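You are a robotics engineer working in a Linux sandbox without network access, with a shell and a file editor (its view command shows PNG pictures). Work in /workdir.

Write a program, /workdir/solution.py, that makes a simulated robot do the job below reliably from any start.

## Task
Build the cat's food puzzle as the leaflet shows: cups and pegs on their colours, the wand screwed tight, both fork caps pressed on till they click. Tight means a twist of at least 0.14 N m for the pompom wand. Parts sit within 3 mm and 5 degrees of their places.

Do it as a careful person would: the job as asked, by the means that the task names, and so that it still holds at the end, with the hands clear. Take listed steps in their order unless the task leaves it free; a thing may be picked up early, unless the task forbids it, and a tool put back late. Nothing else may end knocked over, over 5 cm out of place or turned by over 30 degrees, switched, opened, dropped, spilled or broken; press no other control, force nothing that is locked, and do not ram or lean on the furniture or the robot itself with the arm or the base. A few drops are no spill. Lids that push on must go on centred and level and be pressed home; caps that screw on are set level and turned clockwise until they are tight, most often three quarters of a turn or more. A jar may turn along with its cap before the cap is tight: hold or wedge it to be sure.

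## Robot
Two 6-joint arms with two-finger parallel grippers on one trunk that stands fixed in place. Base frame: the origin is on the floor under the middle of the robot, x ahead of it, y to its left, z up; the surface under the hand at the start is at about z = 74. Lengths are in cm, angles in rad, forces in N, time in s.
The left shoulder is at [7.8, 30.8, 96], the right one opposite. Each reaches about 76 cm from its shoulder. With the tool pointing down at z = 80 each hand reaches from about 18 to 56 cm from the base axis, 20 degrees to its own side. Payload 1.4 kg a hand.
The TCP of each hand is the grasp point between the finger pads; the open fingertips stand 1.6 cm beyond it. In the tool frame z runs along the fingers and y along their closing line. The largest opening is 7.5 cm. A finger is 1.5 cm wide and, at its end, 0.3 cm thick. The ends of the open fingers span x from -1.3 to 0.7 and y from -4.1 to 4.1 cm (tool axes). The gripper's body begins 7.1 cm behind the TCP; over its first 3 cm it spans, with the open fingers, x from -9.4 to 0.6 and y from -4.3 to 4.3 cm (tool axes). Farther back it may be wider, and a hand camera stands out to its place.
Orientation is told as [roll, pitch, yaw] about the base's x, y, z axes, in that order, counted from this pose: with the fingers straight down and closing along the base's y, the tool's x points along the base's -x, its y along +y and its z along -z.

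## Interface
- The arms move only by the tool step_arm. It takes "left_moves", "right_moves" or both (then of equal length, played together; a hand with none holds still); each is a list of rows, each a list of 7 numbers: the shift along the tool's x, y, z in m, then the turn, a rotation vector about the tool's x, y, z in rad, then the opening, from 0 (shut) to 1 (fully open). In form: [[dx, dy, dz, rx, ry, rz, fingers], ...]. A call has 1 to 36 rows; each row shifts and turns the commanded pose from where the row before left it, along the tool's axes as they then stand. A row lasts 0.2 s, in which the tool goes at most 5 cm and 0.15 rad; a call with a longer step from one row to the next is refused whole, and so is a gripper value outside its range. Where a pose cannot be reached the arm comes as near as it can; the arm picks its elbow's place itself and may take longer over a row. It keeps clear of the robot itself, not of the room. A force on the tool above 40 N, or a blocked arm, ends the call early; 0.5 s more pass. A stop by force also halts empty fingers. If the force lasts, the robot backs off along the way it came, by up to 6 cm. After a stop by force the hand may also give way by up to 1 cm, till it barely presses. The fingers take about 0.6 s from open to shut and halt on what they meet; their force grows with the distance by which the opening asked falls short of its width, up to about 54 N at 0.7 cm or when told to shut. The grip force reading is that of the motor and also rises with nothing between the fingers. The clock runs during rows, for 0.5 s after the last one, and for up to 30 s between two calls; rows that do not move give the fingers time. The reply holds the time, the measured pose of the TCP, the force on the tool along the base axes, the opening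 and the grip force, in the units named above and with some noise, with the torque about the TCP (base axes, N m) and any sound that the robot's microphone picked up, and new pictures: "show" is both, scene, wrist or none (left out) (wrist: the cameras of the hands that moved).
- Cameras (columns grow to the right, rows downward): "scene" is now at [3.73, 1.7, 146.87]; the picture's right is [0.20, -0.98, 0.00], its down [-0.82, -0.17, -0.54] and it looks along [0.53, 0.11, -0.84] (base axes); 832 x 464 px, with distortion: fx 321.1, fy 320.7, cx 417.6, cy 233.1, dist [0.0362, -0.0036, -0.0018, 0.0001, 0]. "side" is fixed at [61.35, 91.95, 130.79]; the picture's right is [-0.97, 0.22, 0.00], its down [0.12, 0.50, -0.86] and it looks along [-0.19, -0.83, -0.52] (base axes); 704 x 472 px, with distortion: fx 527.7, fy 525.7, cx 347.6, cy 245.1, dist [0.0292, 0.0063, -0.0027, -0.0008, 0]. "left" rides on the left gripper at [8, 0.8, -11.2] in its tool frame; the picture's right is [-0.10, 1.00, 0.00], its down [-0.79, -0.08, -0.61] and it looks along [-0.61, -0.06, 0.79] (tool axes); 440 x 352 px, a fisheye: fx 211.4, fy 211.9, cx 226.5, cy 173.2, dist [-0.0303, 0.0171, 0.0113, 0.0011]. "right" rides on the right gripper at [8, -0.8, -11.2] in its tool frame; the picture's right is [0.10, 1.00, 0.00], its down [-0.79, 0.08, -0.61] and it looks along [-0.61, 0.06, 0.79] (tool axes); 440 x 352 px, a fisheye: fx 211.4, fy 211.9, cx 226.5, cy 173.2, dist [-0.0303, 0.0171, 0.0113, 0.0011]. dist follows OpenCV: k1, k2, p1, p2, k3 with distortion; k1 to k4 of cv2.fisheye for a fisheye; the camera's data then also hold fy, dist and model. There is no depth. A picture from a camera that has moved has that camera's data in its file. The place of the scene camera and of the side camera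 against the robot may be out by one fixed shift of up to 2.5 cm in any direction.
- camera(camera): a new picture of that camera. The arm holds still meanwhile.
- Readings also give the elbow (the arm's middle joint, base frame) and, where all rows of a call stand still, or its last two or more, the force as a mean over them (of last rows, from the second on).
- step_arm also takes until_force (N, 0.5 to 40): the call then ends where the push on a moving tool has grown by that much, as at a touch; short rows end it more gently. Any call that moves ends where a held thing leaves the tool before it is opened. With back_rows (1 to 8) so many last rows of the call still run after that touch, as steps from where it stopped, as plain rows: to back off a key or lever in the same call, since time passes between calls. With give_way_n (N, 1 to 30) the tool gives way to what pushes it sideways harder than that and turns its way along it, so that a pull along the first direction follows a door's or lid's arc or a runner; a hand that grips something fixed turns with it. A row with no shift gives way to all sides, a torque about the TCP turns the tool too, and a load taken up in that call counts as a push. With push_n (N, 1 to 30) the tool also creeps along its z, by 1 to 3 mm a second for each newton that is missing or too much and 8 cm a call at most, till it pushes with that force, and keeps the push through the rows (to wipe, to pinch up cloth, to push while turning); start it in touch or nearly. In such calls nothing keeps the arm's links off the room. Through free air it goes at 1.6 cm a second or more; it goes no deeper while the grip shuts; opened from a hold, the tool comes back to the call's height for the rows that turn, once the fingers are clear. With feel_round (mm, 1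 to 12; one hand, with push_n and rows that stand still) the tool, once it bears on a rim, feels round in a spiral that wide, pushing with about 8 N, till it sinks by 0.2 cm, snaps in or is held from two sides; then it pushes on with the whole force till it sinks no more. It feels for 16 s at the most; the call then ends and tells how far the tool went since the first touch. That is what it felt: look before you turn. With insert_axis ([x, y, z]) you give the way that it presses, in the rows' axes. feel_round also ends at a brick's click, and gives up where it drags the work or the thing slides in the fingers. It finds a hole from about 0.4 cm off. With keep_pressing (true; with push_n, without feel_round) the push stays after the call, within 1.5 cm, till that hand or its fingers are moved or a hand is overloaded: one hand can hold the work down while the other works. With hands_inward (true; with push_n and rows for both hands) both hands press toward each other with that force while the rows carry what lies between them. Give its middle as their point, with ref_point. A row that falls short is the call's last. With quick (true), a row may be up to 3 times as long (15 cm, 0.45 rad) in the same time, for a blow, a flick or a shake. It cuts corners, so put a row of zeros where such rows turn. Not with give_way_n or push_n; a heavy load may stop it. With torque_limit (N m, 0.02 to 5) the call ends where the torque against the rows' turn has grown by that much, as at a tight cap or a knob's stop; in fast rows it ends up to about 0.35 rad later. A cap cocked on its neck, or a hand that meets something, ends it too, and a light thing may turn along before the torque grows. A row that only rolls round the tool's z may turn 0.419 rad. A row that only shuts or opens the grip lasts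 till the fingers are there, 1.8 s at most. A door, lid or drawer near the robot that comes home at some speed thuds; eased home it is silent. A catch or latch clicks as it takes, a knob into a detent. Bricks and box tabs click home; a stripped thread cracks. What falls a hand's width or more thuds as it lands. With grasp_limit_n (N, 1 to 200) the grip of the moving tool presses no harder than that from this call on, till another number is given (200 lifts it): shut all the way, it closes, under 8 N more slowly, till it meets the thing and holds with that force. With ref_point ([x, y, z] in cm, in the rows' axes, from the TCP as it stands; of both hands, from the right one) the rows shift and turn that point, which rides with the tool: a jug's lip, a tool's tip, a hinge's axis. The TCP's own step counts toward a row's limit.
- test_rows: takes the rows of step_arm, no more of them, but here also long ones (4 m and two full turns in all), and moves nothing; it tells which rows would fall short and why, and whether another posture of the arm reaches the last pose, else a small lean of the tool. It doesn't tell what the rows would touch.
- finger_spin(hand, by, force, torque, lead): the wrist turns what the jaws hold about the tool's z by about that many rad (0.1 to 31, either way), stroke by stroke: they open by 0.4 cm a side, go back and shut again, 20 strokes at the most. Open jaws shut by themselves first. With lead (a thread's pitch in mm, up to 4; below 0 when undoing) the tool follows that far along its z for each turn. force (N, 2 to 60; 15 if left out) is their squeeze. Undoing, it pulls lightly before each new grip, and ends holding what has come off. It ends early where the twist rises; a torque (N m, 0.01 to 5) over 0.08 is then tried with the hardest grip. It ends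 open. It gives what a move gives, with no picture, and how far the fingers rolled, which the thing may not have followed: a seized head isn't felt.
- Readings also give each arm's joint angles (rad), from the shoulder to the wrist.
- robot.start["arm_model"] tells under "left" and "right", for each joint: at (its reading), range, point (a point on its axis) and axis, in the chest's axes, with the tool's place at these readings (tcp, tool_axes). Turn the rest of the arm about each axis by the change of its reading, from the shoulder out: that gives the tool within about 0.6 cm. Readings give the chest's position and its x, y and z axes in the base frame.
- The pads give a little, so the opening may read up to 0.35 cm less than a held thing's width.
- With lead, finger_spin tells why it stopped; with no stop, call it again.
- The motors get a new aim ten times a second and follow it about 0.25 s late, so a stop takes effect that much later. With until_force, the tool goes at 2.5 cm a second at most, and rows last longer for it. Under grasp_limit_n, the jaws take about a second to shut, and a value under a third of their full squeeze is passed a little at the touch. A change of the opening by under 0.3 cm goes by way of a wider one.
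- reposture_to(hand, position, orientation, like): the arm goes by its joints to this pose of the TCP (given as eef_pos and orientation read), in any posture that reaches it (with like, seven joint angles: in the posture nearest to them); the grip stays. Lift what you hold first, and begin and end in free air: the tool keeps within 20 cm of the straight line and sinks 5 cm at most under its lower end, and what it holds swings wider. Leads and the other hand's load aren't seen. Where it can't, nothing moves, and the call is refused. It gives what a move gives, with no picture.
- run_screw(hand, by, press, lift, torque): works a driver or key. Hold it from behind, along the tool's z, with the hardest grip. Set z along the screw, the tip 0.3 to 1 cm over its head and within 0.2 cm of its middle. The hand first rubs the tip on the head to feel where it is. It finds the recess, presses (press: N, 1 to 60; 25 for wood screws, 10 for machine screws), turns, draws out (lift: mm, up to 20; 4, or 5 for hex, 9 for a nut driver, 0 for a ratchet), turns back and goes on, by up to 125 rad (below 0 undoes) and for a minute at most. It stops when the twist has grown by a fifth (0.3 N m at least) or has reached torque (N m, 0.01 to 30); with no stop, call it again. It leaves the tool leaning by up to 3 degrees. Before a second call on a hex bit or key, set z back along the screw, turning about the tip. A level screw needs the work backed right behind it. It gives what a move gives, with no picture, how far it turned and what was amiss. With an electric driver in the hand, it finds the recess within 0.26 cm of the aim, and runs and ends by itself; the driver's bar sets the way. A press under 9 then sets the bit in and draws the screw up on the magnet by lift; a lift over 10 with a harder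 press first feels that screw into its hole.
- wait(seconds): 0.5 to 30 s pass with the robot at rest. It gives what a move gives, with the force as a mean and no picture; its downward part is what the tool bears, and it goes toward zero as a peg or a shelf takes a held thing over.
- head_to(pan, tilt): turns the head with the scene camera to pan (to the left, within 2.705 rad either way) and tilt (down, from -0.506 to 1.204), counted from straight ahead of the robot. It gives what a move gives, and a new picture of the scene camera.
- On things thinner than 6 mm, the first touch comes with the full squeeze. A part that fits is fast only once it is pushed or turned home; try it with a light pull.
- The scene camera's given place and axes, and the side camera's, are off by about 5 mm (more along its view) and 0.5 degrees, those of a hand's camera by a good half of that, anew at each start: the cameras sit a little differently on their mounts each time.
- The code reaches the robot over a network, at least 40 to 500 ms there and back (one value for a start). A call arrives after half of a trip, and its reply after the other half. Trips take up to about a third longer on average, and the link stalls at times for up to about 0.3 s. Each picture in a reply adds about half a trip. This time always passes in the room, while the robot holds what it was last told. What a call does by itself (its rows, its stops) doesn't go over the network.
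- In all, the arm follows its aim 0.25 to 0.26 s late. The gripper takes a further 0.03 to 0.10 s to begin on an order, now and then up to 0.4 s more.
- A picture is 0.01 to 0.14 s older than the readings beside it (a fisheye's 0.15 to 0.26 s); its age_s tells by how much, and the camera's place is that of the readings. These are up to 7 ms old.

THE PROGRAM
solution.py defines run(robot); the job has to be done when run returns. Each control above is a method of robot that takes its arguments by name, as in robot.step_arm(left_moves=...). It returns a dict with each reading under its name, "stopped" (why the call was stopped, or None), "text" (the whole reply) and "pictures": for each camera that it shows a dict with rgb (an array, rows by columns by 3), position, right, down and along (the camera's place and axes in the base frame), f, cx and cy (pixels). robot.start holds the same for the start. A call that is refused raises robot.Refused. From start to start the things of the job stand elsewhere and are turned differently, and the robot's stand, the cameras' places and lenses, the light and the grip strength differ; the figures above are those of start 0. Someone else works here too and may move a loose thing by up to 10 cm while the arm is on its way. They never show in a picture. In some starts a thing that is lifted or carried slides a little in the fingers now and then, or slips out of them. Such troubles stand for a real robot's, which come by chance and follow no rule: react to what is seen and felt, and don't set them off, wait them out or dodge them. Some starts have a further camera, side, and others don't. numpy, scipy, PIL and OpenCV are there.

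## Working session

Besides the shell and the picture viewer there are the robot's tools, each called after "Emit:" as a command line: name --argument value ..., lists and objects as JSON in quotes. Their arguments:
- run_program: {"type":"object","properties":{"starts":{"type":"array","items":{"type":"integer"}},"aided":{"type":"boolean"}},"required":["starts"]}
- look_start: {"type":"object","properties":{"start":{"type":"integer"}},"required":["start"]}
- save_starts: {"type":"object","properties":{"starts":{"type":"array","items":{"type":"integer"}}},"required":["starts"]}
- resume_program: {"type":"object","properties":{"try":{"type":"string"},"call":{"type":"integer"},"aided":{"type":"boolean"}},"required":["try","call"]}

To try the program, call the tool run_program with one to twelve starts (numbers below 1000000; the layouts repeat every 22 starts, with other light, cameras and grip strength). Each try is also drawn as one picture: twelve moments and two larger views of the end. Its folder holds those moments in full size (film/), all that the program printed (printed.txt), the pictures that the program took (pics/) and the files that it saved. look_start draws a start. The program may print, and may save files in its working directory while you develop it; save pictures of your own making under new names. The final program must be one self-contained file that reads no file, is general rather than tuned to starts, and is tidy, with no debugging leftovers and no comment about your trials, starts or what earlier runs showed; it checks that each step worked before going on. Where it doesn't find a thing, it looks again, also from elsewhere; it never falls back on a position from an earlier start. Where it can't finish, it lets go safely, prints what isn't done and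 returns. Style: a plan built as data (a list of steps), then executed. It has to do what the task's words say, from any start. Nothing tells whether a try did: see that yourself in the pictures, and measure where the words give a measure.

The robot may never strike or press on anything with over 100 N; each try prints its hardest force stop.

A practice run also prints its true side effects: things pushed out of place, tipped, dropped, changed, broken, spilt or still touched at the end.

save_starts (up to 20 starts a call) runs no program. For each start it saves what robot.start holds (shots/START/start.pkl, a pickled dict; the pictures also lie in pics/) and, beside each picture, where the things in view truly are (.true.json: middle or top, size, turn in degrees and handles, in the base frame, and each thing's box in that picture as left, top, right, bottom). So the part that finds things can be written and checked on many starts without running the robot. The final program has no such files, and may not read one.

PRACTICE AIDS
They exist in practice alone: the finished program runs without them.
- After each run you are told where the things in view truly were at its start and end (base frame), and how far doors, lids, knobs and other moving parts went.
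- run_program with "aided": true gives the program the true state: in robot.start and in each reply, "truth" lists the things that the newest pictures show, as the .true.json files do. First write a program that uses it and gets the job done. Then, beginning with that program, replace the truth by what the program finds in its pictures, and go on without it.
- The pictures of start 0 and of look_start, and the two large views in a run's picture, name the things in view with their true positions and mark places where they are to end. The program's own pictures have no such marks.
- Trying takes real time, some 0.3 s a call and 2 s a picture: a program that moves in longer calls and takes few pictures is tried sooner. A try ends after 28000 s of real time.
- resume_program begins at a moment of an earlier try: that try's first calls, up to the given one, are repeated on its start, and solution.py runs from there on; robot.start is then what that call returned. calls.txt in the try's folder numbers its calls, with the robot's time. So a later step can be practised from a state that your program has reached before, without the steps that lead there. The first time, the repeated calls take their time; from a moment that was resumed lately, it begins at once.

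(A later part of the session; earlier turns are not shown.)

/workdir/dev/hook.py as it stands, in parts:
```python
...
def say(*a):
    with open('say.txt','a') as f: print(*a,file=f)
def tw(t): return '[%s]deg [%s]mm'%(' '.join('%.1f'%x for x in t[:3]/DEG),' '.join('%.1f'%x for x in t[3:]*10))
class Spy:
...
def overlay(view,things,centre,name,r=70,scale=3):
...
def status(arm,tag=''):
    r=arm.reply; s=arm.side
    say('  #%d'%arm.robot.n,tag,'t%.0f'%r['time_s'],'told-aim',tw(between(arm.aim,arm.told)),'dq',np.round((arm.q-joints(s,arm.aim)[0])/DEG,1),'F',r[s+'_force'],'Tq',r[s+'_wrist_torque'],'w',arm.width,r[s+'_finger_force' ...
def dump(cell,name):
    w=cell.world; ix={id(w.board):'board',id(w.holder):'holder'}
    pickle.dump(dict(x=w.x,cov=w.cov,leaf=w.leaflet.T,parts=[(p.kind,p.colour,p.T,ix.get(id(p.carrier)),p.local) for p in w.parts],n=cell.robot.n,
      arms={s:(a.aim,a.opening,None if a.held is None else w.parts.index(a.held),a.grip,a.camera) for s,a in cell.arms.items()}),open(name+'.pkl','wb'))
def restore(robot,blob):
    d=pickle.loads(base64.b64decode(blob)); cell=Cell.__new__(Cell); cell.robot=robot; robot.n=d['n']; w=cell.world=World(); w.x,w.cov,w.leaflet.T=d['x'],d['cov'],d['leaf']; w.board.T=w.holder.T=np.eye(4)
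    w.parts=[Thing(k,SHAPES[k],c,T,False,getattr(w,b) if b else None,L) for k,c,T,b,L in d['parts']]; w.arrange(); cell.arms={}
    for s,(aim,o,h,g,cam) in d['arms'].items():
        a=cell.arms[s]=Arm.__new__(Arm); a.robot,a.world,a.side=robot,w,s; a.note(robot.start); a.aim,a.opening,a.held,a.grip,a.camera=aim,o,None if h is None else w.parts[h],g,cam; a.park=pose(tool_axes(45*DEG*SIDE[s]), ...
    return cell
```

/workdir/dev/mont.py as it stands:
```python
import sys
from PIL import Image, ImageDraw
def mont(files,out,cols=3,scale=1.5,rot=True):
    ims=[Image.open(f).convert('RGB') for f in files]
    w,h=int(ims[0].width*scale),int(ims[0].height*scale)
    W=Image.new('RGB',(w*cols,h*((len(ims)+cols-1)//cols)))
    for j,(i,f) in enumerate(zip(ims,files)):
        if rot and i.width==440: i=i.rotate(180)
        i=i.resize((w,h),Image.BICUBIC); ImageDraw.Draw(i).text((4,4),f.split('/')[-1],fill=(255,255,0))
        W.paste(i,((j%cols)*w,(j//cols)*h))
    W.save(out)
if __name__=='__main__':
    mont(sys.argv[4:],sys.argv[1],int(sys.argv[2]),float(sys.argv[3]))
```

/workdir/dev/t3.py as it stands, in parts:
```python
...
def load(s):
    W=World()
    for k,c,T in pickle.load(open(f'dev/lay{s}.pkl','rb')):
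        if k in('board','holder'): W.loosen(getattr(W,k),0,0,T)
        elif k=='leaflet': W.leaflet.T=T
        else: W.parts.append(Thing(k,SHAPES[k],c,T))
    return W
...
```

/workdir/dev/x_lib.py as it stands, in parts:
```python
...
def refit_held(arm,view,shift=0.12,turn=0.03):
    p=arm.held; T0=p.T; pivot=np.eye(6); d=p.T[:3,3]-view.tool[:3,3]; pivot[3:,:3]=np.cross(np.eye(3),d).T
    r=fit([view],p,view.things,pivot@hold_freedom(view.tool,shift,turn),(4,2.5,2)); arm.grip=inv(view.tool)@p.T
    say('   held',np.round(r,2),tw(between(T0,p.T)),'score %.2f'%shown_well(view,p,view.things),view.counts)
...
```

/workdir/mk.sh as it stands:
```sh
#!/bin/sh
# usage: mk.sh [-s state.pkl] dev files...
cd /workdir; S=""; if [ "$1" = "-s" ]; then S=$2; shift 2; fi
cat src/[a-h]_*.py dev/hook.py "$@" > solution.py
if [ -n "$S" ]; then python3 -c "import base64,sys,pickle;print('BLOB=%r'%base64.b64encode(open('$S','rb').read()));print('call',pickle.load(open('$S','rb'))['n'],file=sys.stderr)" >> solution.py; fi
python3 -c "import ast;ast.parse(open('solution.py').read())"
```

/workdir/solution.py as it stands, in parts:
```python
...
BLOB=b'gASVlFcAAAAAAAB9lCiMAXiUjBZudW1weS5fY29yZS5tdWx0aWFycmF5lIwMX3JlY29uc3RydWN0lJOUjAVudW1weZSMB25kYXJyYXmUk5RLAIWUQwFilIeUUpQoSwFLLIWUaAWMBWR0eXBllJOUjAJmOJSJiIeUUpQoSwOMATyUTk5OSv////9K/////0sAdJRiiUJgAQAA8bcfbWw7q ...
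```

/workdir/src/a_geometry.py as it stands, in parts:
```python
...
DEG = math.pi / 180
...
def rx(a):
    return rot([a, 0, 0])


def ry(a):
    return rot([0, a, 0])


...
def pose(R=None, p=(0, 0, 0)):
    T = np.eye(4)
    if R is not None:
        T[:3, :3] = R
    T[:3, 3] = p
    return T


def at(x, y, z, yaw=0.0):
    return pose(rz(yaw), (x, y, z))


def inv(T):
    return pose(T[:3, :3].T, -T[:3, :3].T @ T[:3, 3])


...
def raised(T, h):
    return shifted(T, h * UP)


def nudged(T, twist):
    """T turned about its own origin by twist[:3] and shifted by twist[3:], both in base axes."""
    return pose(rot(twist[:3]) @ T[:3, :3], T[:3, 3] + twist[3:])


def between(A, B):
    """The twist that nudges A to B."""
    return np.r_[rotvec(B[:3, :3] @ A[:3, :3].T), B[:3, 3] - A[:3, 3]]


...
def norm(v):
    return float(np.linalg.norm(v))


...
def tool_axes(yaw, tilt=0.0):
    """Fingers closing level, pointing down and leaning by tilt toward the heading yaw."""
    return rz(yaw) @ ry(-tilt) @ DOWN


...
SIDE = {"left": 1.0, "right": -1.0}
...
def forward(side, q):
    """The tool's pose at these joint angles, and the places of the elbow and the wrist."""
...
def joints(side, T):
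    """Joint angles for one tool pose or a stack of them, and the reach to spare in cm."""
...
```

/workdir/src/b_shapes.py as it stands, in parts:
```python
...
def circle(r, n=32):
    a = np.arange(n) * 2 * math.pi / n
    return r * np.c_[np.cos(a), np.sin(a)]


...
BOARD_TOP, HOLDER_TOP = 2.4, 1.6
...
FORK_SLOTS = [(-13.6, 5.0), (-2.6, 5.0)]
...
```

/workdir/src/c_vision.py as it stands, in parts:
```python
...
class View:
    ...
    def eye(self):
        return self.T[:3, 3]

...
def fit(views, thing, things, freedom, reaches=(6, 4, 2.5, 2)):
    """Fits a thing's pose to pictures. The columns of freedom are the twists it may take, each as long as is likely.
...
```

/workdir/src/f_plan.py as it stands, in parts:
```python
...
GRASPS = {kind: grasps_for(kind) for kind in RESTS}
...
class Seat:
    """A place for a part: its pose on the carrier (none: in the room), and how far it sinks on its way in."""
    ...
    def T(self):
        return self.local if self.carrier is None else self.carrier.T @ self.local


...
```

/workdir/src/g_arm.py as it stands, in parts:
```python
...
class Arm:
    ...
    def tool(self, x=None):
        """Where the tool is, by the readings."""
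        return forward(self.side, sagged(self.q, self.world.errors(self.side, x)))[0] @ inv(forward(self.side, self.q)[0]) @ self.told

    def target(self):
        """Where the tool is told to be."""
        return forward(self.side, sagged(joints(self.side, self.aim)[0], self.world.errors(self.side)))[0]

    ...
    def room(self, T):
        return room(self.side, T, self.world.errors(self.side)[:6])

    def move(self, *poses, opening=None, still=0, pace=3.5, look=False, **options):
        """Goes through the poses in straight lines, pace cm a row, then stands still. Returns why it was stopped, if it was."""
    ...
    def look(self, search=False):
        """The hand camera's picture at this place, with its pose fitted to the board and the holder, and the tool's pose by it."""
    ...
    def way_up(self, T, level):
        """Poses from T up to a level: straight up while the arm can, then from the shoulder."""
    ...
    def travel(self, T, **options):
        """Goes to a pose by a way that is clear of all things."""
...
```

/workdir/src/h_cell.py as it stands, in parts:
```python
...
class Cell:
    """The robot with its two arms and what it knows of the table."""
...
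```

View /workdir/v/a.png

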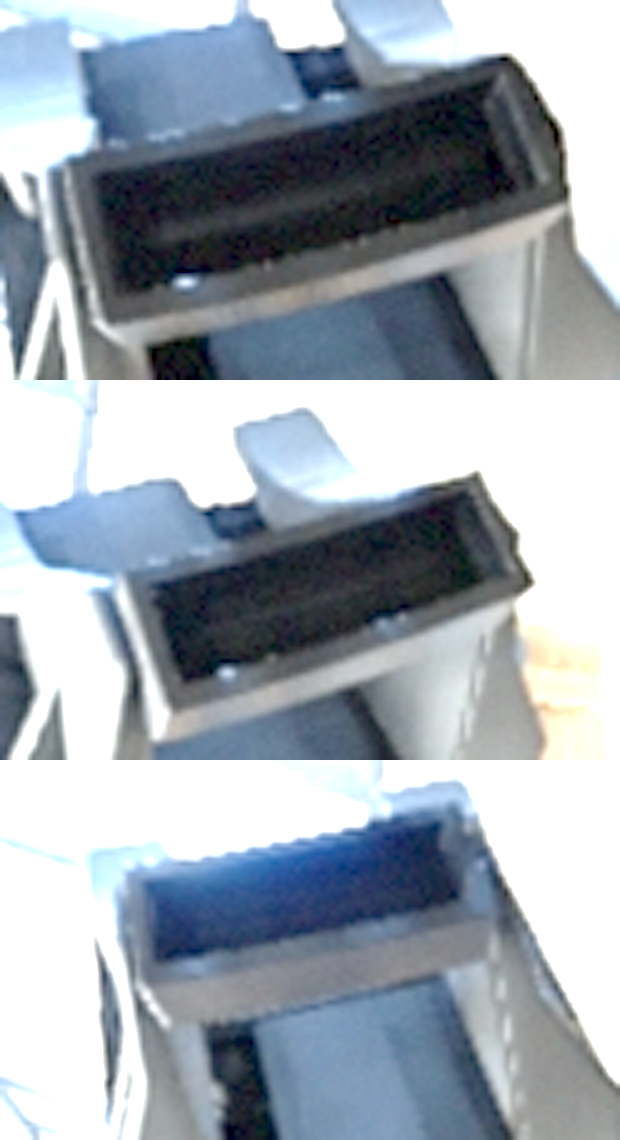

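```bash
cd /workdir; python3 dev/mont.py v/m.png 4 1 runs/013_start9/o_3[abcd].jpg runs/014_start9/o_d0.jpg runs/014_start9/o_d1.jpg runs/014_start9/o_v0.jpg runs/014_start9/o_v30.jpg; tail -32 runs/013_start9/say.txt | cut -c1-220; cat dev/base2.py
```

```text
  #177 up t569 told-aim [-0.1 -0.2 0.1]deg [-0.1 1.0 -0.7]mm dq [-0.2 -0.4  0.9 -0.7 -0.1 -0.1] F [0.8, -0.5, -0.3] Tq [-0.01, -0.02, 0.02] w 4.16 26.3 
   held [ 0.95 40.  ] [0.7 -0.2 0.1]deg [-0.1 -0.2 0.3]mm score 0.89 [(0, 0), (0, 0)]
PLACE cost 1.5 [47.95 -1.18 83.36] room 2.8
  #178 hover t577 told-aim [0.2 -0.2 0.2]deg [0.8 2.5 1.0]mm dq [-0.1 -0.5  0.7 -0.3  0.3 -0.1] F [2.0, -0.8, 0.2] Tq [-0.02, 0.02, 0.01] w 4.16 25.8 
   held [ 0.93 40.  ] [-0.0 -0.1 0.1]deg [-0.0 0.2 0.0]mm score 0.81 [(209, 217), (158, 160)]
   err [-0.2 0.3 -0.4]deg [-1.1 -3.0 -17.4]mm
  #179 hover t579 told-aim [-0.0 -0.1 0.3]deg [1.3 2.2 2.8]mm dq [-0.2 -0.4  0.2  0.1  0.1 -0.1] F [-0.4, 0.4, -1.1] Tq [0.0, -0.02, -0.01] w 4.16 25.8 
   held [ 0.71 30.  ] [-0.1 -0.1 0.0]deg [-0.1 0.2 0.1]mm score 0.65 [(197, 205), (155, 156)]
   err [0.3 0.0 -0.1]deg [-0.7 -0.6 -2.4]mm
  #180 hover t581 told-aim [-0.3 -0.1 0.2]deg [1.1 2.6 1.7]mm dq [-0.3 -0.6  0.8 -0.4 -0.2 -0.1] F [2.0, -0.9, -0.5] Tq [-0.01, 0.0, 0.0] w 4.16 25.7 
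   held [ 0.81 34.  ] [-0.0 -0.0 -0.0]deg [-0.0 0.1 0.0]mm score 0.73 [(206, 215), (145, 148)]
   err [0.2 -0.0 -0.0]deg [-0.2 -0.6 0.9]mm
  #181 hover t583 told-aim [-0.1 -0.1 0.2]deg [1.8 2.0 2.9]mm dq [-0.4 -0.3 -0.3  0.3 -0.1 -0.1] F [-2.3, 1.2, -0.4] Tq [-0.02, 0.01, -0.02] w 4.16 26.4 
   held [ 0.76 32.  ] [-0.0 -0.1 0.0]deg [-0.1 0.0 0.1]mm score 0.68 [(209, 216), (153, 154)]
   err [-0.0 0.0 0.0]deg [-0.5 0.7 -1.3]mm
  #182 hover t584 told-aim [0.0 -0.0 0.1]deg [1.4 2.2 2.0]mm dq [-0.3  0.  -0.5  0.4 -0.  -0.1] F [-1.3, 0.8, 0.0] Tq [0.02, 0.0, -0.07] w 4.16 26.3 
   held [ 0.86 36.  ] [-0.0 -0.0 -0.0]deg [-0.0 0.1 0.1]mm score 0.78 [(208, 216), (151, 152)]
   err [-0.2 0.0 0.0]deg [0.5 -0.0 1.0]mm
  #183 down t586 told-aim [0.1 0.1 0.0]deg [0.7 1.8 2.9]mm dq [-0.2 -0.  -0.5  0.7 -0.  -0.1] F [-0.8, 0.8, -0.2] Tq [0.0, 0.03, -0.02] w 4.16 25.7 
     off [0.2 0.1 -0.3]deg [-1.9 -0.9 11.9]mm
  #184 down t587 told-aim [-0.1 -0.0 0.1]deg [2.1 1.9 3.4]mm dq [-0.3  0.1 -1.   0.8 -0.  -0.1] F [0.0, 0.0, 0.5] Tq [-0.01, 0.03, -0.01] w 4.16 26.4 
     off [0.1 0.0 -0.2]deg [-0.5 -1.0 9.3]mm
  #185 down t589 told-aim [-0.2 -0.5 0.1]deg [2.6 1.2 5.0]mm dq [-0.2 -0.3 -0.4  0.2  0.1 -0.1] F [0.6, -0.6, 6.5] Tq [0.01, 0.06, 0.01] w 4.16 25.9 
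     off [-0.1 -0.4 -0.2]deg [0.1 -1.8 7.9]mm
  #186 down t590 told-aim [-0.3 -0.7 0.1]deg [3.2 0.7 7.2]mm dq [-0.2 -0.4 -0.8  0.5  0.2 -0.1] F [0.0, -0.5, 7.4] Tq [0.06, 0.03, 0.02] w 4.16 26.4 
     off [-0.1 -0.6 -0.2]deg [0.8 -2.3 7.1]mm
  #187 down t592 told-aim [-0.3 -0.8 0.1]deg [3.8 0.8 10.0]mm dq [-0.2 -0.6 -0.9  0.6  0.2 -0.1] F [0.9, -1.2, 11.7] Tq [0.11, 0.06, 0.01] w 4.16 26.0 
     off [-0.2 -0.8 -0.2]deg [1.4 -2.2 6.9]mm
  #188 down t593 told-aim [-0.5 -1.3 0.2]deg [4.5 0.7 12.1]mm dq [-0.2 -1.2 -0.4  0.2  0.3 -0.1] F [0.7, 0.1, 13.2] Tq [0.1, 0.08, 0.02] w 4.16 26.5 
     off [-0.4 -1.2 -0.1]deg [2.2 -2.4 6.1]mm
   held [ 0.83 35.  ] [0.0 -0.0 -0.0]deg [0.0 -0.0 0.0]mm score 0.71 [(210, 223), (142, 145)]
   off seat [-0.5 -1.5 -0.0]deg [3.7 -2.3 8.4]mm | by reading [-0.4 -1.3 -0.1]deg [2.5 -2.5 6.3]mm
import os,sys; os.environ["OMP_NUM_THREADS"]=os.environ["OPENBLAS_NUM_THREADS"]="1"; sys.path.insert(0,"/workdir")
import pickle,time,glob,json
for _f in ('a_geometry','b_shapes','c_vision','d_world','e_find','f_plan'): exec(open(f'/workdir/src/{_f}.py').read())
exec(open('/workdir/dev/dims.py').read())
np.set_printoptions(precision=3,suppress=True,linewidth=160)
from scipy.optimize import least_squares
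def save(im,f): cv2.imwrite(f,im[...,::-1])
def draw(v,lines,scale=3,crop=None):
    im=cv2.resize(v.rgb,None,fx=scale,fy=scale,interpolation=cv2.INTER_CUBIC)
    for l in lines:
        if not len(l.points): continue
        P=v.project(apply(l.thing.T,l.points)); ok=l.agreeing(v)
        for p,o in zip(P,ok): cv2.circle(im,(int(round(((p[0]+.5)*scale-.5)*8)),int(round(((p[1]+.5)*scale-.5)*8))),8,(0,255,0) if o else (255,0,255),-1,cv2.LINE_AA,3)
    if crop is not None:
        c,r=crop; im=cv2.copyMakeBorder(im,2000,2000,2000,2000,0); x,y=(np.clip(np.array(c),-100,900)*scale+2000).astype(int); r=int(r*scale); im=im[y-r:y+r,x-r:x+r]
    return im[::-1,::-1].copy() if v.fisheye else im
def tile(ims,cols):
    h=max(i.shape[0] for i in ims); w=max(i.shape[1] for i in ims)
    ims=[cv2.copyMakeBorder(i,0,h-i.shape[0],0,w-i.shape[1],0) for i in ims]
    while len(ims)%cols: ims.append(ims[0]*0)
    return np.vstack([np.hstack(ims[i:i+cols]) for i in range(0,len(ims),cols)])
def read_pose(r,hand): return pose(Rotation.from_euler('xyz',r[hand+'_orientation']).as_matrix()@DOWN, r[hand+'_eef_pos'])
```

View /workdir/v/m.png

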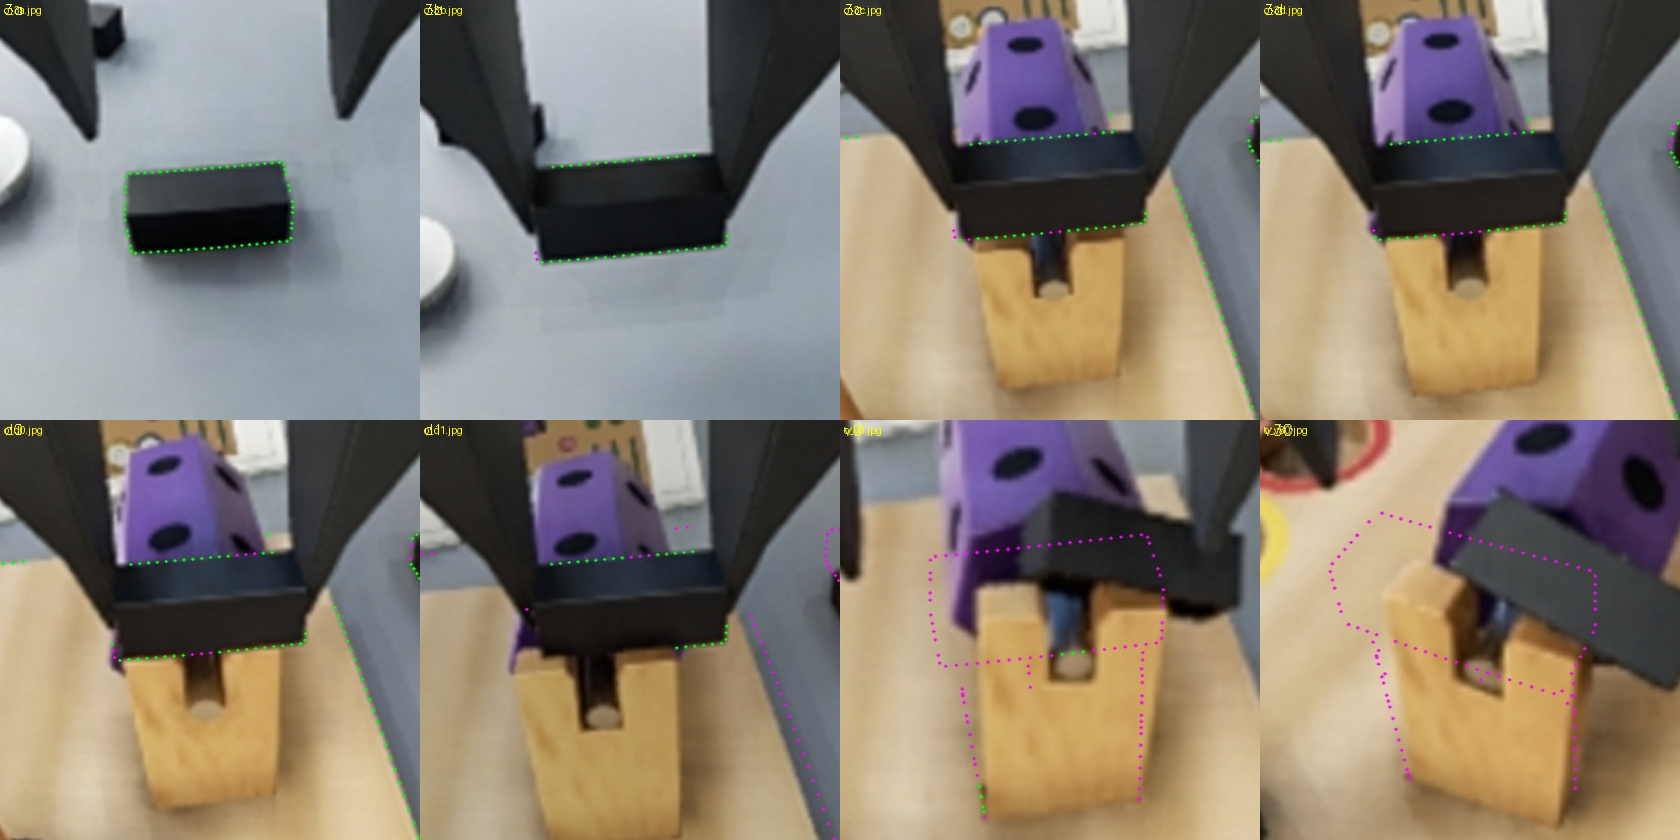

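```bash
cd /workdir && cat > dev/x7.py <<'EOF'
def run(robot):
    cell=restore(Spy(robot),BLOB); W=cell.world; B=BOARD_TOP
    try:
        arm=cell.arms['left']; part=arm.held; seat=Seat(at(*FORK_SLOTS[1],B-1.2+7.4),W.board,1.2); g=GRASPS['cap'][0]
        S=min([np.eye(4),at(0,0,0,math.pi)],key=lambda S:norm(between(seat.T@S,part.T)[:3]))
        fork=min([p for p in W.parts if p.kind=='fork'],key=lambda p:norm(p.T[:3,3]-seat.T[:3,3]))
        def see(tag):
            v=arm.look(); refit_held(arm,v,0.05,0.01); T0=fork.T
            r=fit([v],fork,v.things,np.diag([.04,.04,.02,.04,.04,.03]),(4,2.5,2)); top=fork.T@at(0,0,7.4)
            if top[:3,0]@part.T[:3,0]<0: top=top@at(0,0,0,math.pi)
            say('   fork',np.round(r,2),tw(between(T0,fork.T)),'cap on fork',tw(between(np.eye(4),inv(top)@part.T)),'cap-seat',tw(between(np.eye(4),inv(seat.T@S)@part.T)))
            overlay(v,[part,fork]+W.bases,part.T[:3,3],tag,r=55,scale=4); fork.T=T0
        arm.move(raised(arm.target(),0.5),still=3,grasp_limit_n=200,look=True); status(arm,'grip'); see('0')
        bias=between(arm.look().tool,arm.target()); say('bias',tw(bias))
        F=seat.T@S
        def P(su,sv,a,d,dz):
            c=np.array([su*.56,sv*1.87,0]); k=np.array([su*(.5+d),sv*(1.8+d),dz])
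            R=ry(su*a*12*DEG)@rx(-sv*a*6*DEG)
            return nudged(F@pose(R,k-R@c)@inv(arm.grip),bias*[0,0,0,1,1,1])
        su,sv=max(itertools.product((-1,1),(-1,1)),key=lambda s:arm.room(P(*s,1,.35,0))); say(su,sv)
        for i,(a,d,dz) in enumerate([(1,.35,.3),(1,.35,-.45),(1,0,-.6),(1,-.35,-.7),(.5,-.3,-.7),(0,-.25,-.7),(0,.06,-.8)]):
            arm.move(P(su,sv,a,d,dz),pace=0.2 if i else 1,look=True); status(arm,'h%d'%i); see('h%d'%i)
        dump(cell,'hooked')
        for j in range(8):
            arm.move(raised(arm.target(),-0.3),pace=0.15,still=2); status(arm,'down'); say('     off',tw(between(np.eye(4),inv(F)@arm.tool()@arm.grip)))
            if arm.reply[arm.side+'_force'][2]>24 or 'click' in arm.reply['text']: break
        see('p'); dump(cell,'pressed')
    except Exception: say(traceback.format_exc())
EOF
./mk.sh -s runs/013_start9/hover3.pkl dev/x_lib.py dev/x7.py
```

```text
call 182
```

Emit:
resume_program --try "013_start9" --call 182

```text
start 9: the program ran to its end; ended at 620 s after 15 calls; force stops 0; side effects: cb drum is still touched; cb hood1 is still touched; picture: runs/017_start9/film.png
truly, at the start (base frame, cm): puzzle board middle [47.0, 5.7, 75.6], turned 170.0 degrees; treat cup middle [21.9, 22.3, 75.5], turned -97.0 degrees; cup lid middle [53.5, 24.8, 75.5], turned 125.0 degrees; treat cup middle [22.2, 36.0, 75.5], turned -3.0 degrees; cup lid middle [51.1, 40.5, 75.5], turned 34.0 degrees; treat cup middle [43.4, 31.3, 75.5], turned 55.0 degrees; cup lid middle [74.1, 36.0, 75.5], turned -109.0 degrees; wavy fence middle [44.0, -12.9, 76.6], turned -99.0 degrees; wavy fence middle [43.3, -16.8, 76.6], turned -99.0 degrees; wavy fence middle [42.7, -20.8, 76.6], turned -99.0 degrees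; tall peg middle [56.4, -17.2, 77.9], turned -99.0 degrees; tall peg middle [52.4, -14.2, 77.9], turned -99.0 degrees; tall peg middle [50.9, -23.3, 77.9], turned -99.0 degrees; short peg middle [32.6, -28.3, 74.8], turned -103.0 degrees; short peg middle [59.9, -43.0, 76.2], turned -89.0 degrees; drum fork middle [41.9, -25.7, 78.1], turned -99.0 degrees
truly, at the end (base frame, cm): puzzle board middle [47.0, 5.7, 75.6], turned 170.0 degrees; treat cup middle [21.9, 22.3, 75.5], turned -97.0 degrees; cup lid middle [53.5, 24.8, 75.5], turned 125.0 degrees; treat cup middle [22.2, 36.0, 75.5], turned -3.0 degrees; cup lid middle [51.1, 40.5, 75.5], turned 34.0 degrees; treat cup middle [43.4, 31.3, 75.5], turned 55.0 degrees; cup lid middle [74.1, 36.0, 75.5], turned -109.0 degrees; wavy fence middle [44.0, -12.9, 76.6], turned -99.0 degrees; wavy fence middle [43.3, -16.8, 76.6], turned -99.0 degrees; wavy fence middle [42.7, -20.8, 76.6], turned -99.0 degrees; tall peg middle [56.4, -17.2, 77.9], turned -99.0 degrees; tall peg middle [52.4, -14.2, 77.9], turned -99.0 degrees; tall peg middle [50.9, -23.3, 77.9], turned -99.0 degrees; short peg middle [32.6, -28.3, 74.8], turned -103.0 degrees; short peg middle [59.9, -43.0, 76.2], turned -89.0 degrees; drum fork middle [48.8, 0.3, 78.9], turned -10.0 degrees
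```

```bash
cd /workdir && grep -v held runs/017_start9/say.txt | sed 's/dq \[[^]]*\]//' | cut -c1-230; python3 dev/mont.py v/m.png 5 0.8 runs/017_start9/o_*.jpg
```

```text
  #183 grip t586 told-aim [-0.0 -0.2 0.3]deg [1.7 1.7 2.2]mm  F [0.0, 0.3, -0.2] Tq [-0.01, 0.01, 0.0] w 4.12 51.7 
   fork [0.13 7.  ] [-0.2 -0.9 0.2]deg [-0.0 0.1 -0.0]mm cap on fork [0.2 0.7 -0.1]deg [1.2 -0.5 11.0]mm cap-seat [0.2 -0.2 0.1]deg [-0.2 -0.4 11.0]mm
bias [0.0 0.3 -0.4]deg [-2.4 -2.2 -2.4]mm
-1 1
  #184 h0 t589 told-aim [-0.3 -1.0 0.1]deg [5.0 -0.9 3.9]mm  F [0.8, -1.0, -0.1] Tq [0.04, 0.0, -0.01] w 4.12 51.7 
   fork [ 0.4 28. ] [-0.7 -1.3 0.5]deg [-0.2 -0.2 0.0]mm cap on fork [-5.9 -11.6 -1.1]deg [2.2 -2.0 7.4]mm cap-seat [-6.2 -13.1 -0.7]deg [0.1 -1.7 7.5]mm
  #185 h1 t592 told-aim [-0.7 -1.6 0.1]deg [7.0 -2.4 7.8]mm  F [1.0, -0.9, 3.7] Tq [0.2, 0.15, -0.04] w 4.12 51.7 
   fork [ 0.43 30.  ] [-0.9 -2.9 -0.3]deg [-0.3 -0.3 0.1]mm cap on fork [-6.1 -10.9 -0.3]deg [7.0 -2.4 4.3]mm cap-seat [-6.4 -13.8 -0.7]deg [2.7 -2.4 4.7]mm
  #186 h2 t594 told-aim [-0.3 -1.6 0.1]deg [6.4 -0.3 7.6]mm  F [-2.3, 1.7, 4.1] Tq [0.13, 0.04, 0.01] w 4.12 51.4 
   fork [ 0.41 29.  ] [-0.6 -1.5 -0.0]deg [-0.1 -0.0 0.0]mm cap on fork [-5.7 -12.2 -0.5]deg [7.7 -3.0 3.3]mm cap-seat [-6.0 -13.8 -0.6]deg [5.5 -2.7 3.5]mm
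  #187 h3 t596 told-aim [-0.2 -1.8 0.2]deg [7.0 0.7 8.4]mm  F [-0.9, 1.5, 5.4] Tq [0.14, 0.03, 0.01] w 4.12 51.7 
   fork [ 0.39 31.  ] [0.0 0.5 0.2]deg [-0.1 -0.2 0.1]mm cap on fork [-5.7 -14.4 -0.6]deg [9.2 -3.5 3.4]mm cap-seat [-5.8 -13.9 -0.4]deg [9.9 -3.6 3.4]mm
  #188 h4 t602 told-aim [-0.5 -2.0 0.0]deg [7.7 0.2 8.5]mm  F [-1.8, 1.0, 5.6] Tq [0.08, -0.02, 0.01] w 4.12 51.1 
   fork [ 0.4 32. ] [0.2 -0.5 0.4]deg [-0.1 -0.2 0.0]mm cap on fork [-3.5 -7.8 -0.4]deg [11.2 -3.9 1.8]mm cap-seat [-3.2 -8.3 -0.0]deg [10.5 -4.4 1.9]mm
  #189 h5 t607 told-aim [-0.7 -2.4 -0.1]deg [7.2 -1.2 8.3]mm  F [-0.7, 1.1, 6.8] Tq [0.04, 0.0, -0.02] w 4.12 50.6 
   fork [ 0.29 18.  ] [0.5 -0.8 -0.0]deg [-0.0 -0.0 0.1]mm cap on fork [-1.0 -1.9 0.2]deg [11.2 -3.8 0.5]mm cap-seat [-0.3 -2.6 0.1]deg [10.3 -4.7 0.6]mm
  #190 h6 t609 told-aim [-1.0 -2.8 0.1]deg [9.5 -3.0 9.6]mm  F [1.6, -1.2, 10.4] Tq [0.08, 0.06, 0.02] w 4.12 51.4 
   fork [ 0.31 19.  ] [0.4 -1.2 0.2]deg [-0.0 0.0 0.0]mm cap on fork [-1.3 -2.1 -0.1]deg [10.9 -3.7 0.5]mm cap-seat [-0.6 -3.1 0.1]deg [9.5 -4.5 0.6]mm
  #191 down t611 told-aim [-1.1 -2.9 0.2]deg [10.6 -2.7 11.8]mm  F [-0.4, 0.6, 10.2] Tq [0.16, 0.04, -0.02] w 4.12 51.7 
     off [-0.6 -3.0 0.2]deg [9.8 -3.7 -1.6]mm
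  #192 down t613 told-aim [-1.2 -3.2 0.0]deg [10.4 -2.8 14.0]mm  F [0.1, -0.3, 12.9] Tq [0.19, 0.06, 0.0] w 4.12 51.7 
     off [-0.6 -3.3 0.0]deg [9.7 -4.0 -2.4]mm
  #193 down t614 told-aim [-1.2 -3.2 0.0]deg [11.0 -2.4 16.3]mm  F [-0.2, 0.5, 17.0] Tq [0.23, 0.08, -0.02] w 4.12 51.6 
     off [-0.6 -3.2 0.0]deg [10.2 -3.5 -3.1]mm
  #194 down t615 told-aim [-1.2 -3.3 0.0]deg [11.3 -2.4 18.3]mm  F [-0.9, 0.8, 21.0] Tq [0.31, 0.08, 0.01] w 4.12 51.0 
     off [-0.6 -3.4 0.0]deg [10.5 -3.4 -4.0]mm
  #195 down t617 told-aim [-1.1 -3.3 0.0]deg [11.4 -2.1 20.2]mm  F [-2.0, 0.2, 23.7] Tq [0.33, 0.12, 0.02] w 4.12 51.8 
     off [-0.5 -3.4 0.0]deg [10.6 -3.1 -5.1]mm
  #196 down t618 told-aim [-1.0 -3.3 -0.1]deg [10.5 -2.1 21.5]mm  F [-1.9, 0.4, 25.4] Tq [0.35, 0.15, 0.04] w 4.12 50.9 
     off [-0.4 -3.3 -0.1]deg [9.7 -3.2 -6.8]mm
   fork [ 0.33 18.  ] [0.3 1.5 0.3]deg [0.0 -0.1 0.0]mm cap on fork [-0.4 -4.9 -0.3]deg [7.9 -3.1 -6.5]mm cap-seat [-0.4 -3.4 -0.0]deg [9.7 -3.1 -6.7]mm
```

View /workdir/v/m.png

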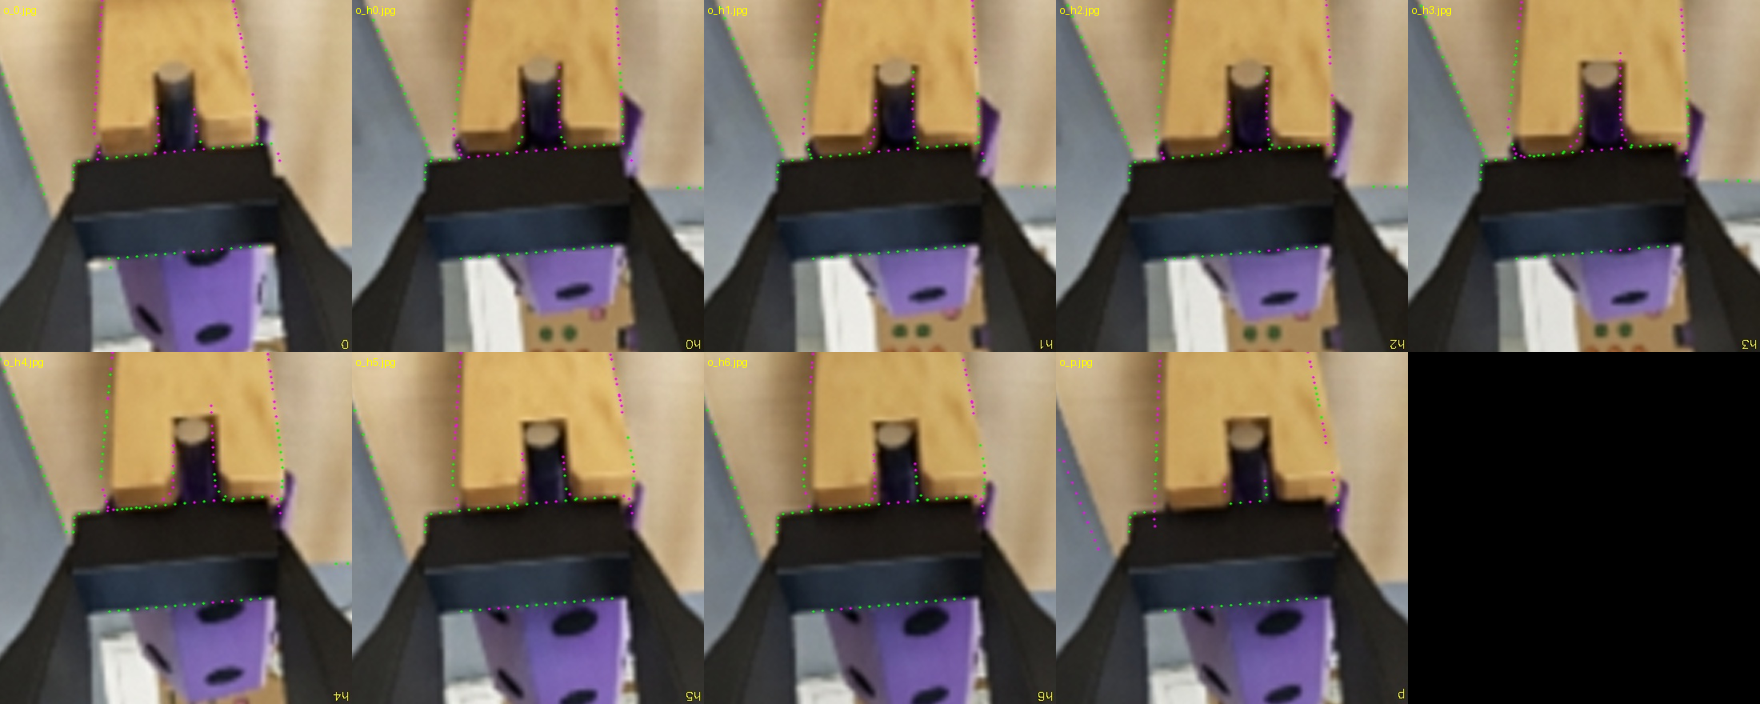

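```bash
cd /workdir && cat > dev/x8.py <<'EOF'
def run(robot):
    cell=Cell(Spy(robot)); dice=np.random.default_rng(1); log=[]
    try:
        for arm in cell.arms.values():
            s=SIDE[arm.side]; arm.move(*arm.way_up(arm.target(),98)[1:],still=1); cell.arms[arm.side].travel(arm.park)
        for arm in cell.arms.values():
            s=SIDE[arm.side]
            for T0 in (pose(tool_axes(-.5*s,.2),(40,12*s,94)),pose(tool_axes(-.6*s,.85),(52,2*s,95)),pose(tool_axes(.3*s,0),(30,38*s,93))):
                if arm.room(T0)<1: say('skip',arm.room(T0)); continue
                arm.travel(T0); log.append((arm.side,'go',joints(arm.side,arm.aim)[0],arm.q,arm.reply['time_s'],arm.reply[arm.side+'_force'])); q0=joints(arm.side,T0)[0]
                for k in range(22):
                    q=joints(arm.side,arm.aim)[0]; mode=['big','small','still','slow','small','big2'][k%6]
                    if mode in('big','big2','slow'): q=q0+dice.normal(size=6)*1.6*DEG
                    if mode=='small': q=q+dice.normal(size=6)*.6*DEG
                    arm.move(forward(arm.side,q)[0],pace=0.3 if mode=='slow' else 1.5,still=3 if mode in('still','big2') else 0)
                    log.append((arm.side,mode,joints(arm.side,arm.aim)[0],arm.q,arm.reply['time_s'],arm.reply[arm.side+'_force']))
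            arm.travel(arm.park)
    except Exception: say(traceback.format_exc())
    pickle.dump(log,open('log.pkl','wb'))
EOF
./mk.sh dev/x8.py
```

```text
(no output)
```

Emit:
run_program --starts '[9,0,22]'

```text
start 9: the program ran to its end; ended at 251 s after 146 calls; force stops 0; side effects: none; picture: runs/018_start9/film.png
truly, at the start (base frame, cm): puzzle board middle [47.0, 5.7, 75.6], turned 170.0 degrees; treat cup middle [21.9, 22.3, 75.5], turned -97.0 degrees; cup lid middle [53.5, 24.8, 75.5], turned 125.0 degrees; treat cup middle [22.2, 36.0, 75.5], turned -3.0 degrees; cup lid middle [51.1, 40.5, 75.5], turned 34.0 degrees; treat cup middle [43.4, 31.3, 75.5], turned 55.0 degrees; cup lid middle [74.1, 36.0, 75.5], turned -109.0 degrees; wavy fence middle [44.0, -12.9, 76.6], turned -99.0 degrees; wavy fence middle [43.3, -16.8, 76.6], turned -99.0 degrees; wavy fence middle [42.7, -20.8, 76.6], turned -99.0 degrees; tall peg middle [56.4, -17.2, 77.9], turned -99.0 degrees; tall peg middle [52.4, -14.2, 77.9], turned -99.0 degrees; tall peg middle [50.9, -23.3, 77.9], turned -99.0 degrees; short peg middle [32.6, -28.3, 74.8], turned -103.0 degrees; short peg middle [59.9, -43.0, 76.2], turned -89.0 degrees; drum fork middle [41.9, -25.7, 78.1], turned -99.0 degrees
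truly, at the end (base frame, cm): puzzle board middle [47.0, 5.7, 75.6], turned 170.0 degrees; treat cup middle [21.9, 22.3, 75.5], turned -97.0 degrees; cup lid middle [53.5, 24.8, 75.5], turned 125.0 degrees; treat cup middle [22.2, 36.0, 75.5], turned -3.0 degrees; cup lid middle [51.1, 40.5, 75.5], turned 34.0 degrees; treat cup middle [43.4, 31.3, 75.5], turned 55.0 degrees; cup lid middle [74.1, 36.0, 75.5], turned -109.0 degrees; wavy fence middle [44.0, -12.9, 76.6], turned -99.0 degrees; wavy fence middle [43.3, -16.8, 76.6], turned -99.0 degrees; wavy fence middle [42.7, -20.8, 76.6], turned -99.0 degrees; tall peg middle [56.4, -17.2, 77.9], turned -99.0 degrees; tall peg middle [52.4, -14.2, 77.9], turned -99.0 degrees; tall peg middle [50.9, -23.3, 77.9], turned -99.0 degrees; short peg middle [32.6, -28.3, 74.8], turned -103.0 degrees; short peg middle [59.9, -43.0, 76.2], turned -89.0 degrees; drum fork middle [41.9, -25.7, 78.1], turned -99.0 degrees

start 0: the program ran to its end; ended at 249 s after 146 calls; force stops 0; side effects: none; picture: runs/018_start0/film.png
truly, at the start (base frame, cm): puzzle board middle [52.2, 6.0, 75.6], turned -84.0 degrees; treat cup middle [60.4, 35.3, 75.5], turned 18.0 degrees; cup lid middle [29.2, 35.7, 75.5], turned 24.0 degrees; treat cup middle [30.0, 47.6, 75.5], turned -138.0 degrees; cup lid middle [47.9, 34.3, 75.5], turned -9.0 degrees; treat cup middle [31.4, 25.7, 75.5], turned -149.0 degrees; cup lid middle [39.6, 50.7, 75.5], turned 81.0 degrees; wavy fence middle [44.3, -15.7, 76.6], turned -92.0 degrees; wavy fence middle [44.2, -19.7, 76.6], turned -92.0 degrees; wavy fence middle [44.1, -23.7, 76.6], turned -92.0 degrees; tall peg middle [57.2, -18.4, 77.9], turned -92.0 degrees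; tall peg middle [52.8, -16.0, 77.9], turned -92.0 degrees; tall peg middle [52.5, -25.2, 77.9], turned -92.0 degrees; short peg middle [69.2, -1.2, 76.2], turned -7.0 degrees; short peg middle [71.7, -34.4, 76.2], turned 29.0 degrees; drum fork middle [43.9, -28.7, 78.1], turned -92.0 degrees
truly, at the end (base frame, cm): puzzle board middle [52.2, 6.0, 75.6], turned -84.0 degrees; treat cup middle [60.4, 35.3, 75.5], turned 18.0 degrees; cup lid middle [29.2, 35.7, 75.5], turned 24.0 degrees; treat cup middle [30.0, 47.6, 75.5], turned -138.0 degrees; cup lid middle [47.9, 34.3, 75.5], turned -9.0 degrees; treat cup middle [31.4, 25.7, 75.5], turned -149.0 degrees; cup lid middle [39.6, 50.7, 75.5], turned 81.0 degrees; wavy fence middle [44.3, -15.7, 76.6], turned -92.0 degrees; wavy fence middle [44.2, -19.7, 76.6], turned -92.0 degrees; wavy fence middle [44.1, -23.7, 76.6], turned -92.0 degrees; tall peg middle [57.2, -18.4, 77.9], turned -92.0 degrees; tall peg middle [52.8, -16.0, 77.9], turned -92.0 degrees; tall peg middle [52.5, -25.2, 77.9], turned -92.0 degrees; short peg middle [69.2, -1.2, 76.2], turned -7.0 degrees; short peg middle [71.7, -34.4, 76.2], turned 29.0 degrees; drum fork middle [43.9, -28.7, 78.1], turned -92.0 degrees

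start 22: the program ran to its end; ended at 258 s after 146 calls; force stops 0; side effects: none; picture: runs/018_start22/film.png
truly, at the start (base frame, cm): puzzle board middle [52.2, 6.0, 75.6], turned -84.0 degrees; treat cup middle [60.4, 35.3, 75.5], turned 18.0 degrees; cup lid middle [29.2, 35.7, 75.5], turned 24.0 degrees; treat cup middle [30.0, 47.6, 75.5], turned -138.0 degrees; cup lid middle [47.9, 34.3, 75.5], turned -9.0 degrees; treat cup middle [31.4, 25.7, 75.5], turned -149.0 degrees; cup lid middle [39.6, 50.7, 75.5], turned 81.0 degrees; wavy fence middle [44.3, -15.7, 76.6], turned -92.0 degrees; wavy fence middle [44.2, -19.7, 76.6], turned -92.0 degrees; wavy fence middle [44.1, -23.7, 76.6], turned -92.0 degrees; tall peg middle [57.2, -18.4, 77.9], turned -92.0 degrees; tall peg middle [52.8, -16.0, 77.9], turned -92.0 degrees; tall peg middle [52.5, -25.2, 77.9], turned -92.0 degrees; short peg middle [69.2, -1.2, 76.2], turned -7.0 degrees; short peg middle [71.7, -34.4, 76.2], turned 29.0 degrees; drum fork middle [43.9, -28.7, 78.1], turned -92.0 degrees
truly, at the end (base frame, cm): puzzle board middle [52.2, 6.0, 75.6], turned -84.0 degrees; treat cup middle [60.4, 35.3, 75.5], turned 18.0 degrees; cup lid middle [29.2, 35.7, 75.5], turned 24.0 degrees; treat cup middle [30.0, 47.6, 75.5], turned -138.0 degrees; cup lid middle [47.9, 34.3, 75.5], turned -9.0 degrees; treat cup middle [31.4, 25.7, 75.5], turned -149.0 degrees; cup lid middle [39.6, 50.7, 75.5], turned 81.0 degrees; wavy fence middle [44.3, -15.7, 76.6], turned -92.0 degrees; wavy fence middle [44.2, -19.7, 76.6], turned -92.0 degrees; wavy fence middle [44.1, -23.7, 76.6], turned -92.0 degrees; tall peg middle [57.2, -18.4, 77.9], turned -92.0 degrees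; tall peg middle [52.8, -16.0, 77.9], turned -92.0 degrees; tall peg middle [52.5, -25.2, 77.9], turned -92.0 degrees; short peg middle [69.2, -1.2, 76.2], turned -7.0 degrees; short peg middle [71.7, -34.4, 76.2], turned 29.0 degrees; drum fork middle [43.9, -28.7, 78.1], turned -92.0 degrees
```

```bash
cd /workdir && cat runs/018*/say.txt 2>/dev/null; python3 - <<'EOF'
import pickle,numpy as np
import cv2
D=np.pi/180
col={'go':(0,0,0),'big':(255,0,0),'big2':(255,160,0),'small':(0,0,255),'still':(0,160,0),'slow':(200,0,200)}
rows=[]
for s in (9,0,22):
    log=pickle.load(open(f'runs/018_start{s}/log.pkl','rb'))
    for side in('left','right'):
        L=[l for l in log if l[0]==side]; ims=[]
        for j in range(6):
            im=np.full((180,280,3),255,np.uint8); cv2.line(im,(140,0),(140,180),(200,200,200)); cv2.line(im,(0,90),(280,90),(200,200,200))
            for k in(-1,1): cv2.line(im,(0,90+k*60),(280,90+k*60),(230,230,230))
            for a,b in zip(L,L[1:]):
                x=(b[2][j]-a[3][j])/D; y=(b[2][j]-b[3][j])/D
                cv2.circle(im,(int(140+np.clip(x,-4.5,4.5)*30),int(90-y*60)),2,col[b[1]],-1)
            cv2.putText(im,f'{s}{side[0]} J{j+1}',(2,12),0,.45,(0,0,0)); ims.append(im)
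        rows.append(np.hstack(ims))
cv2.imwrite('v/a.png',np.vstack(rows))
EOF
```

```text
(no output)
```

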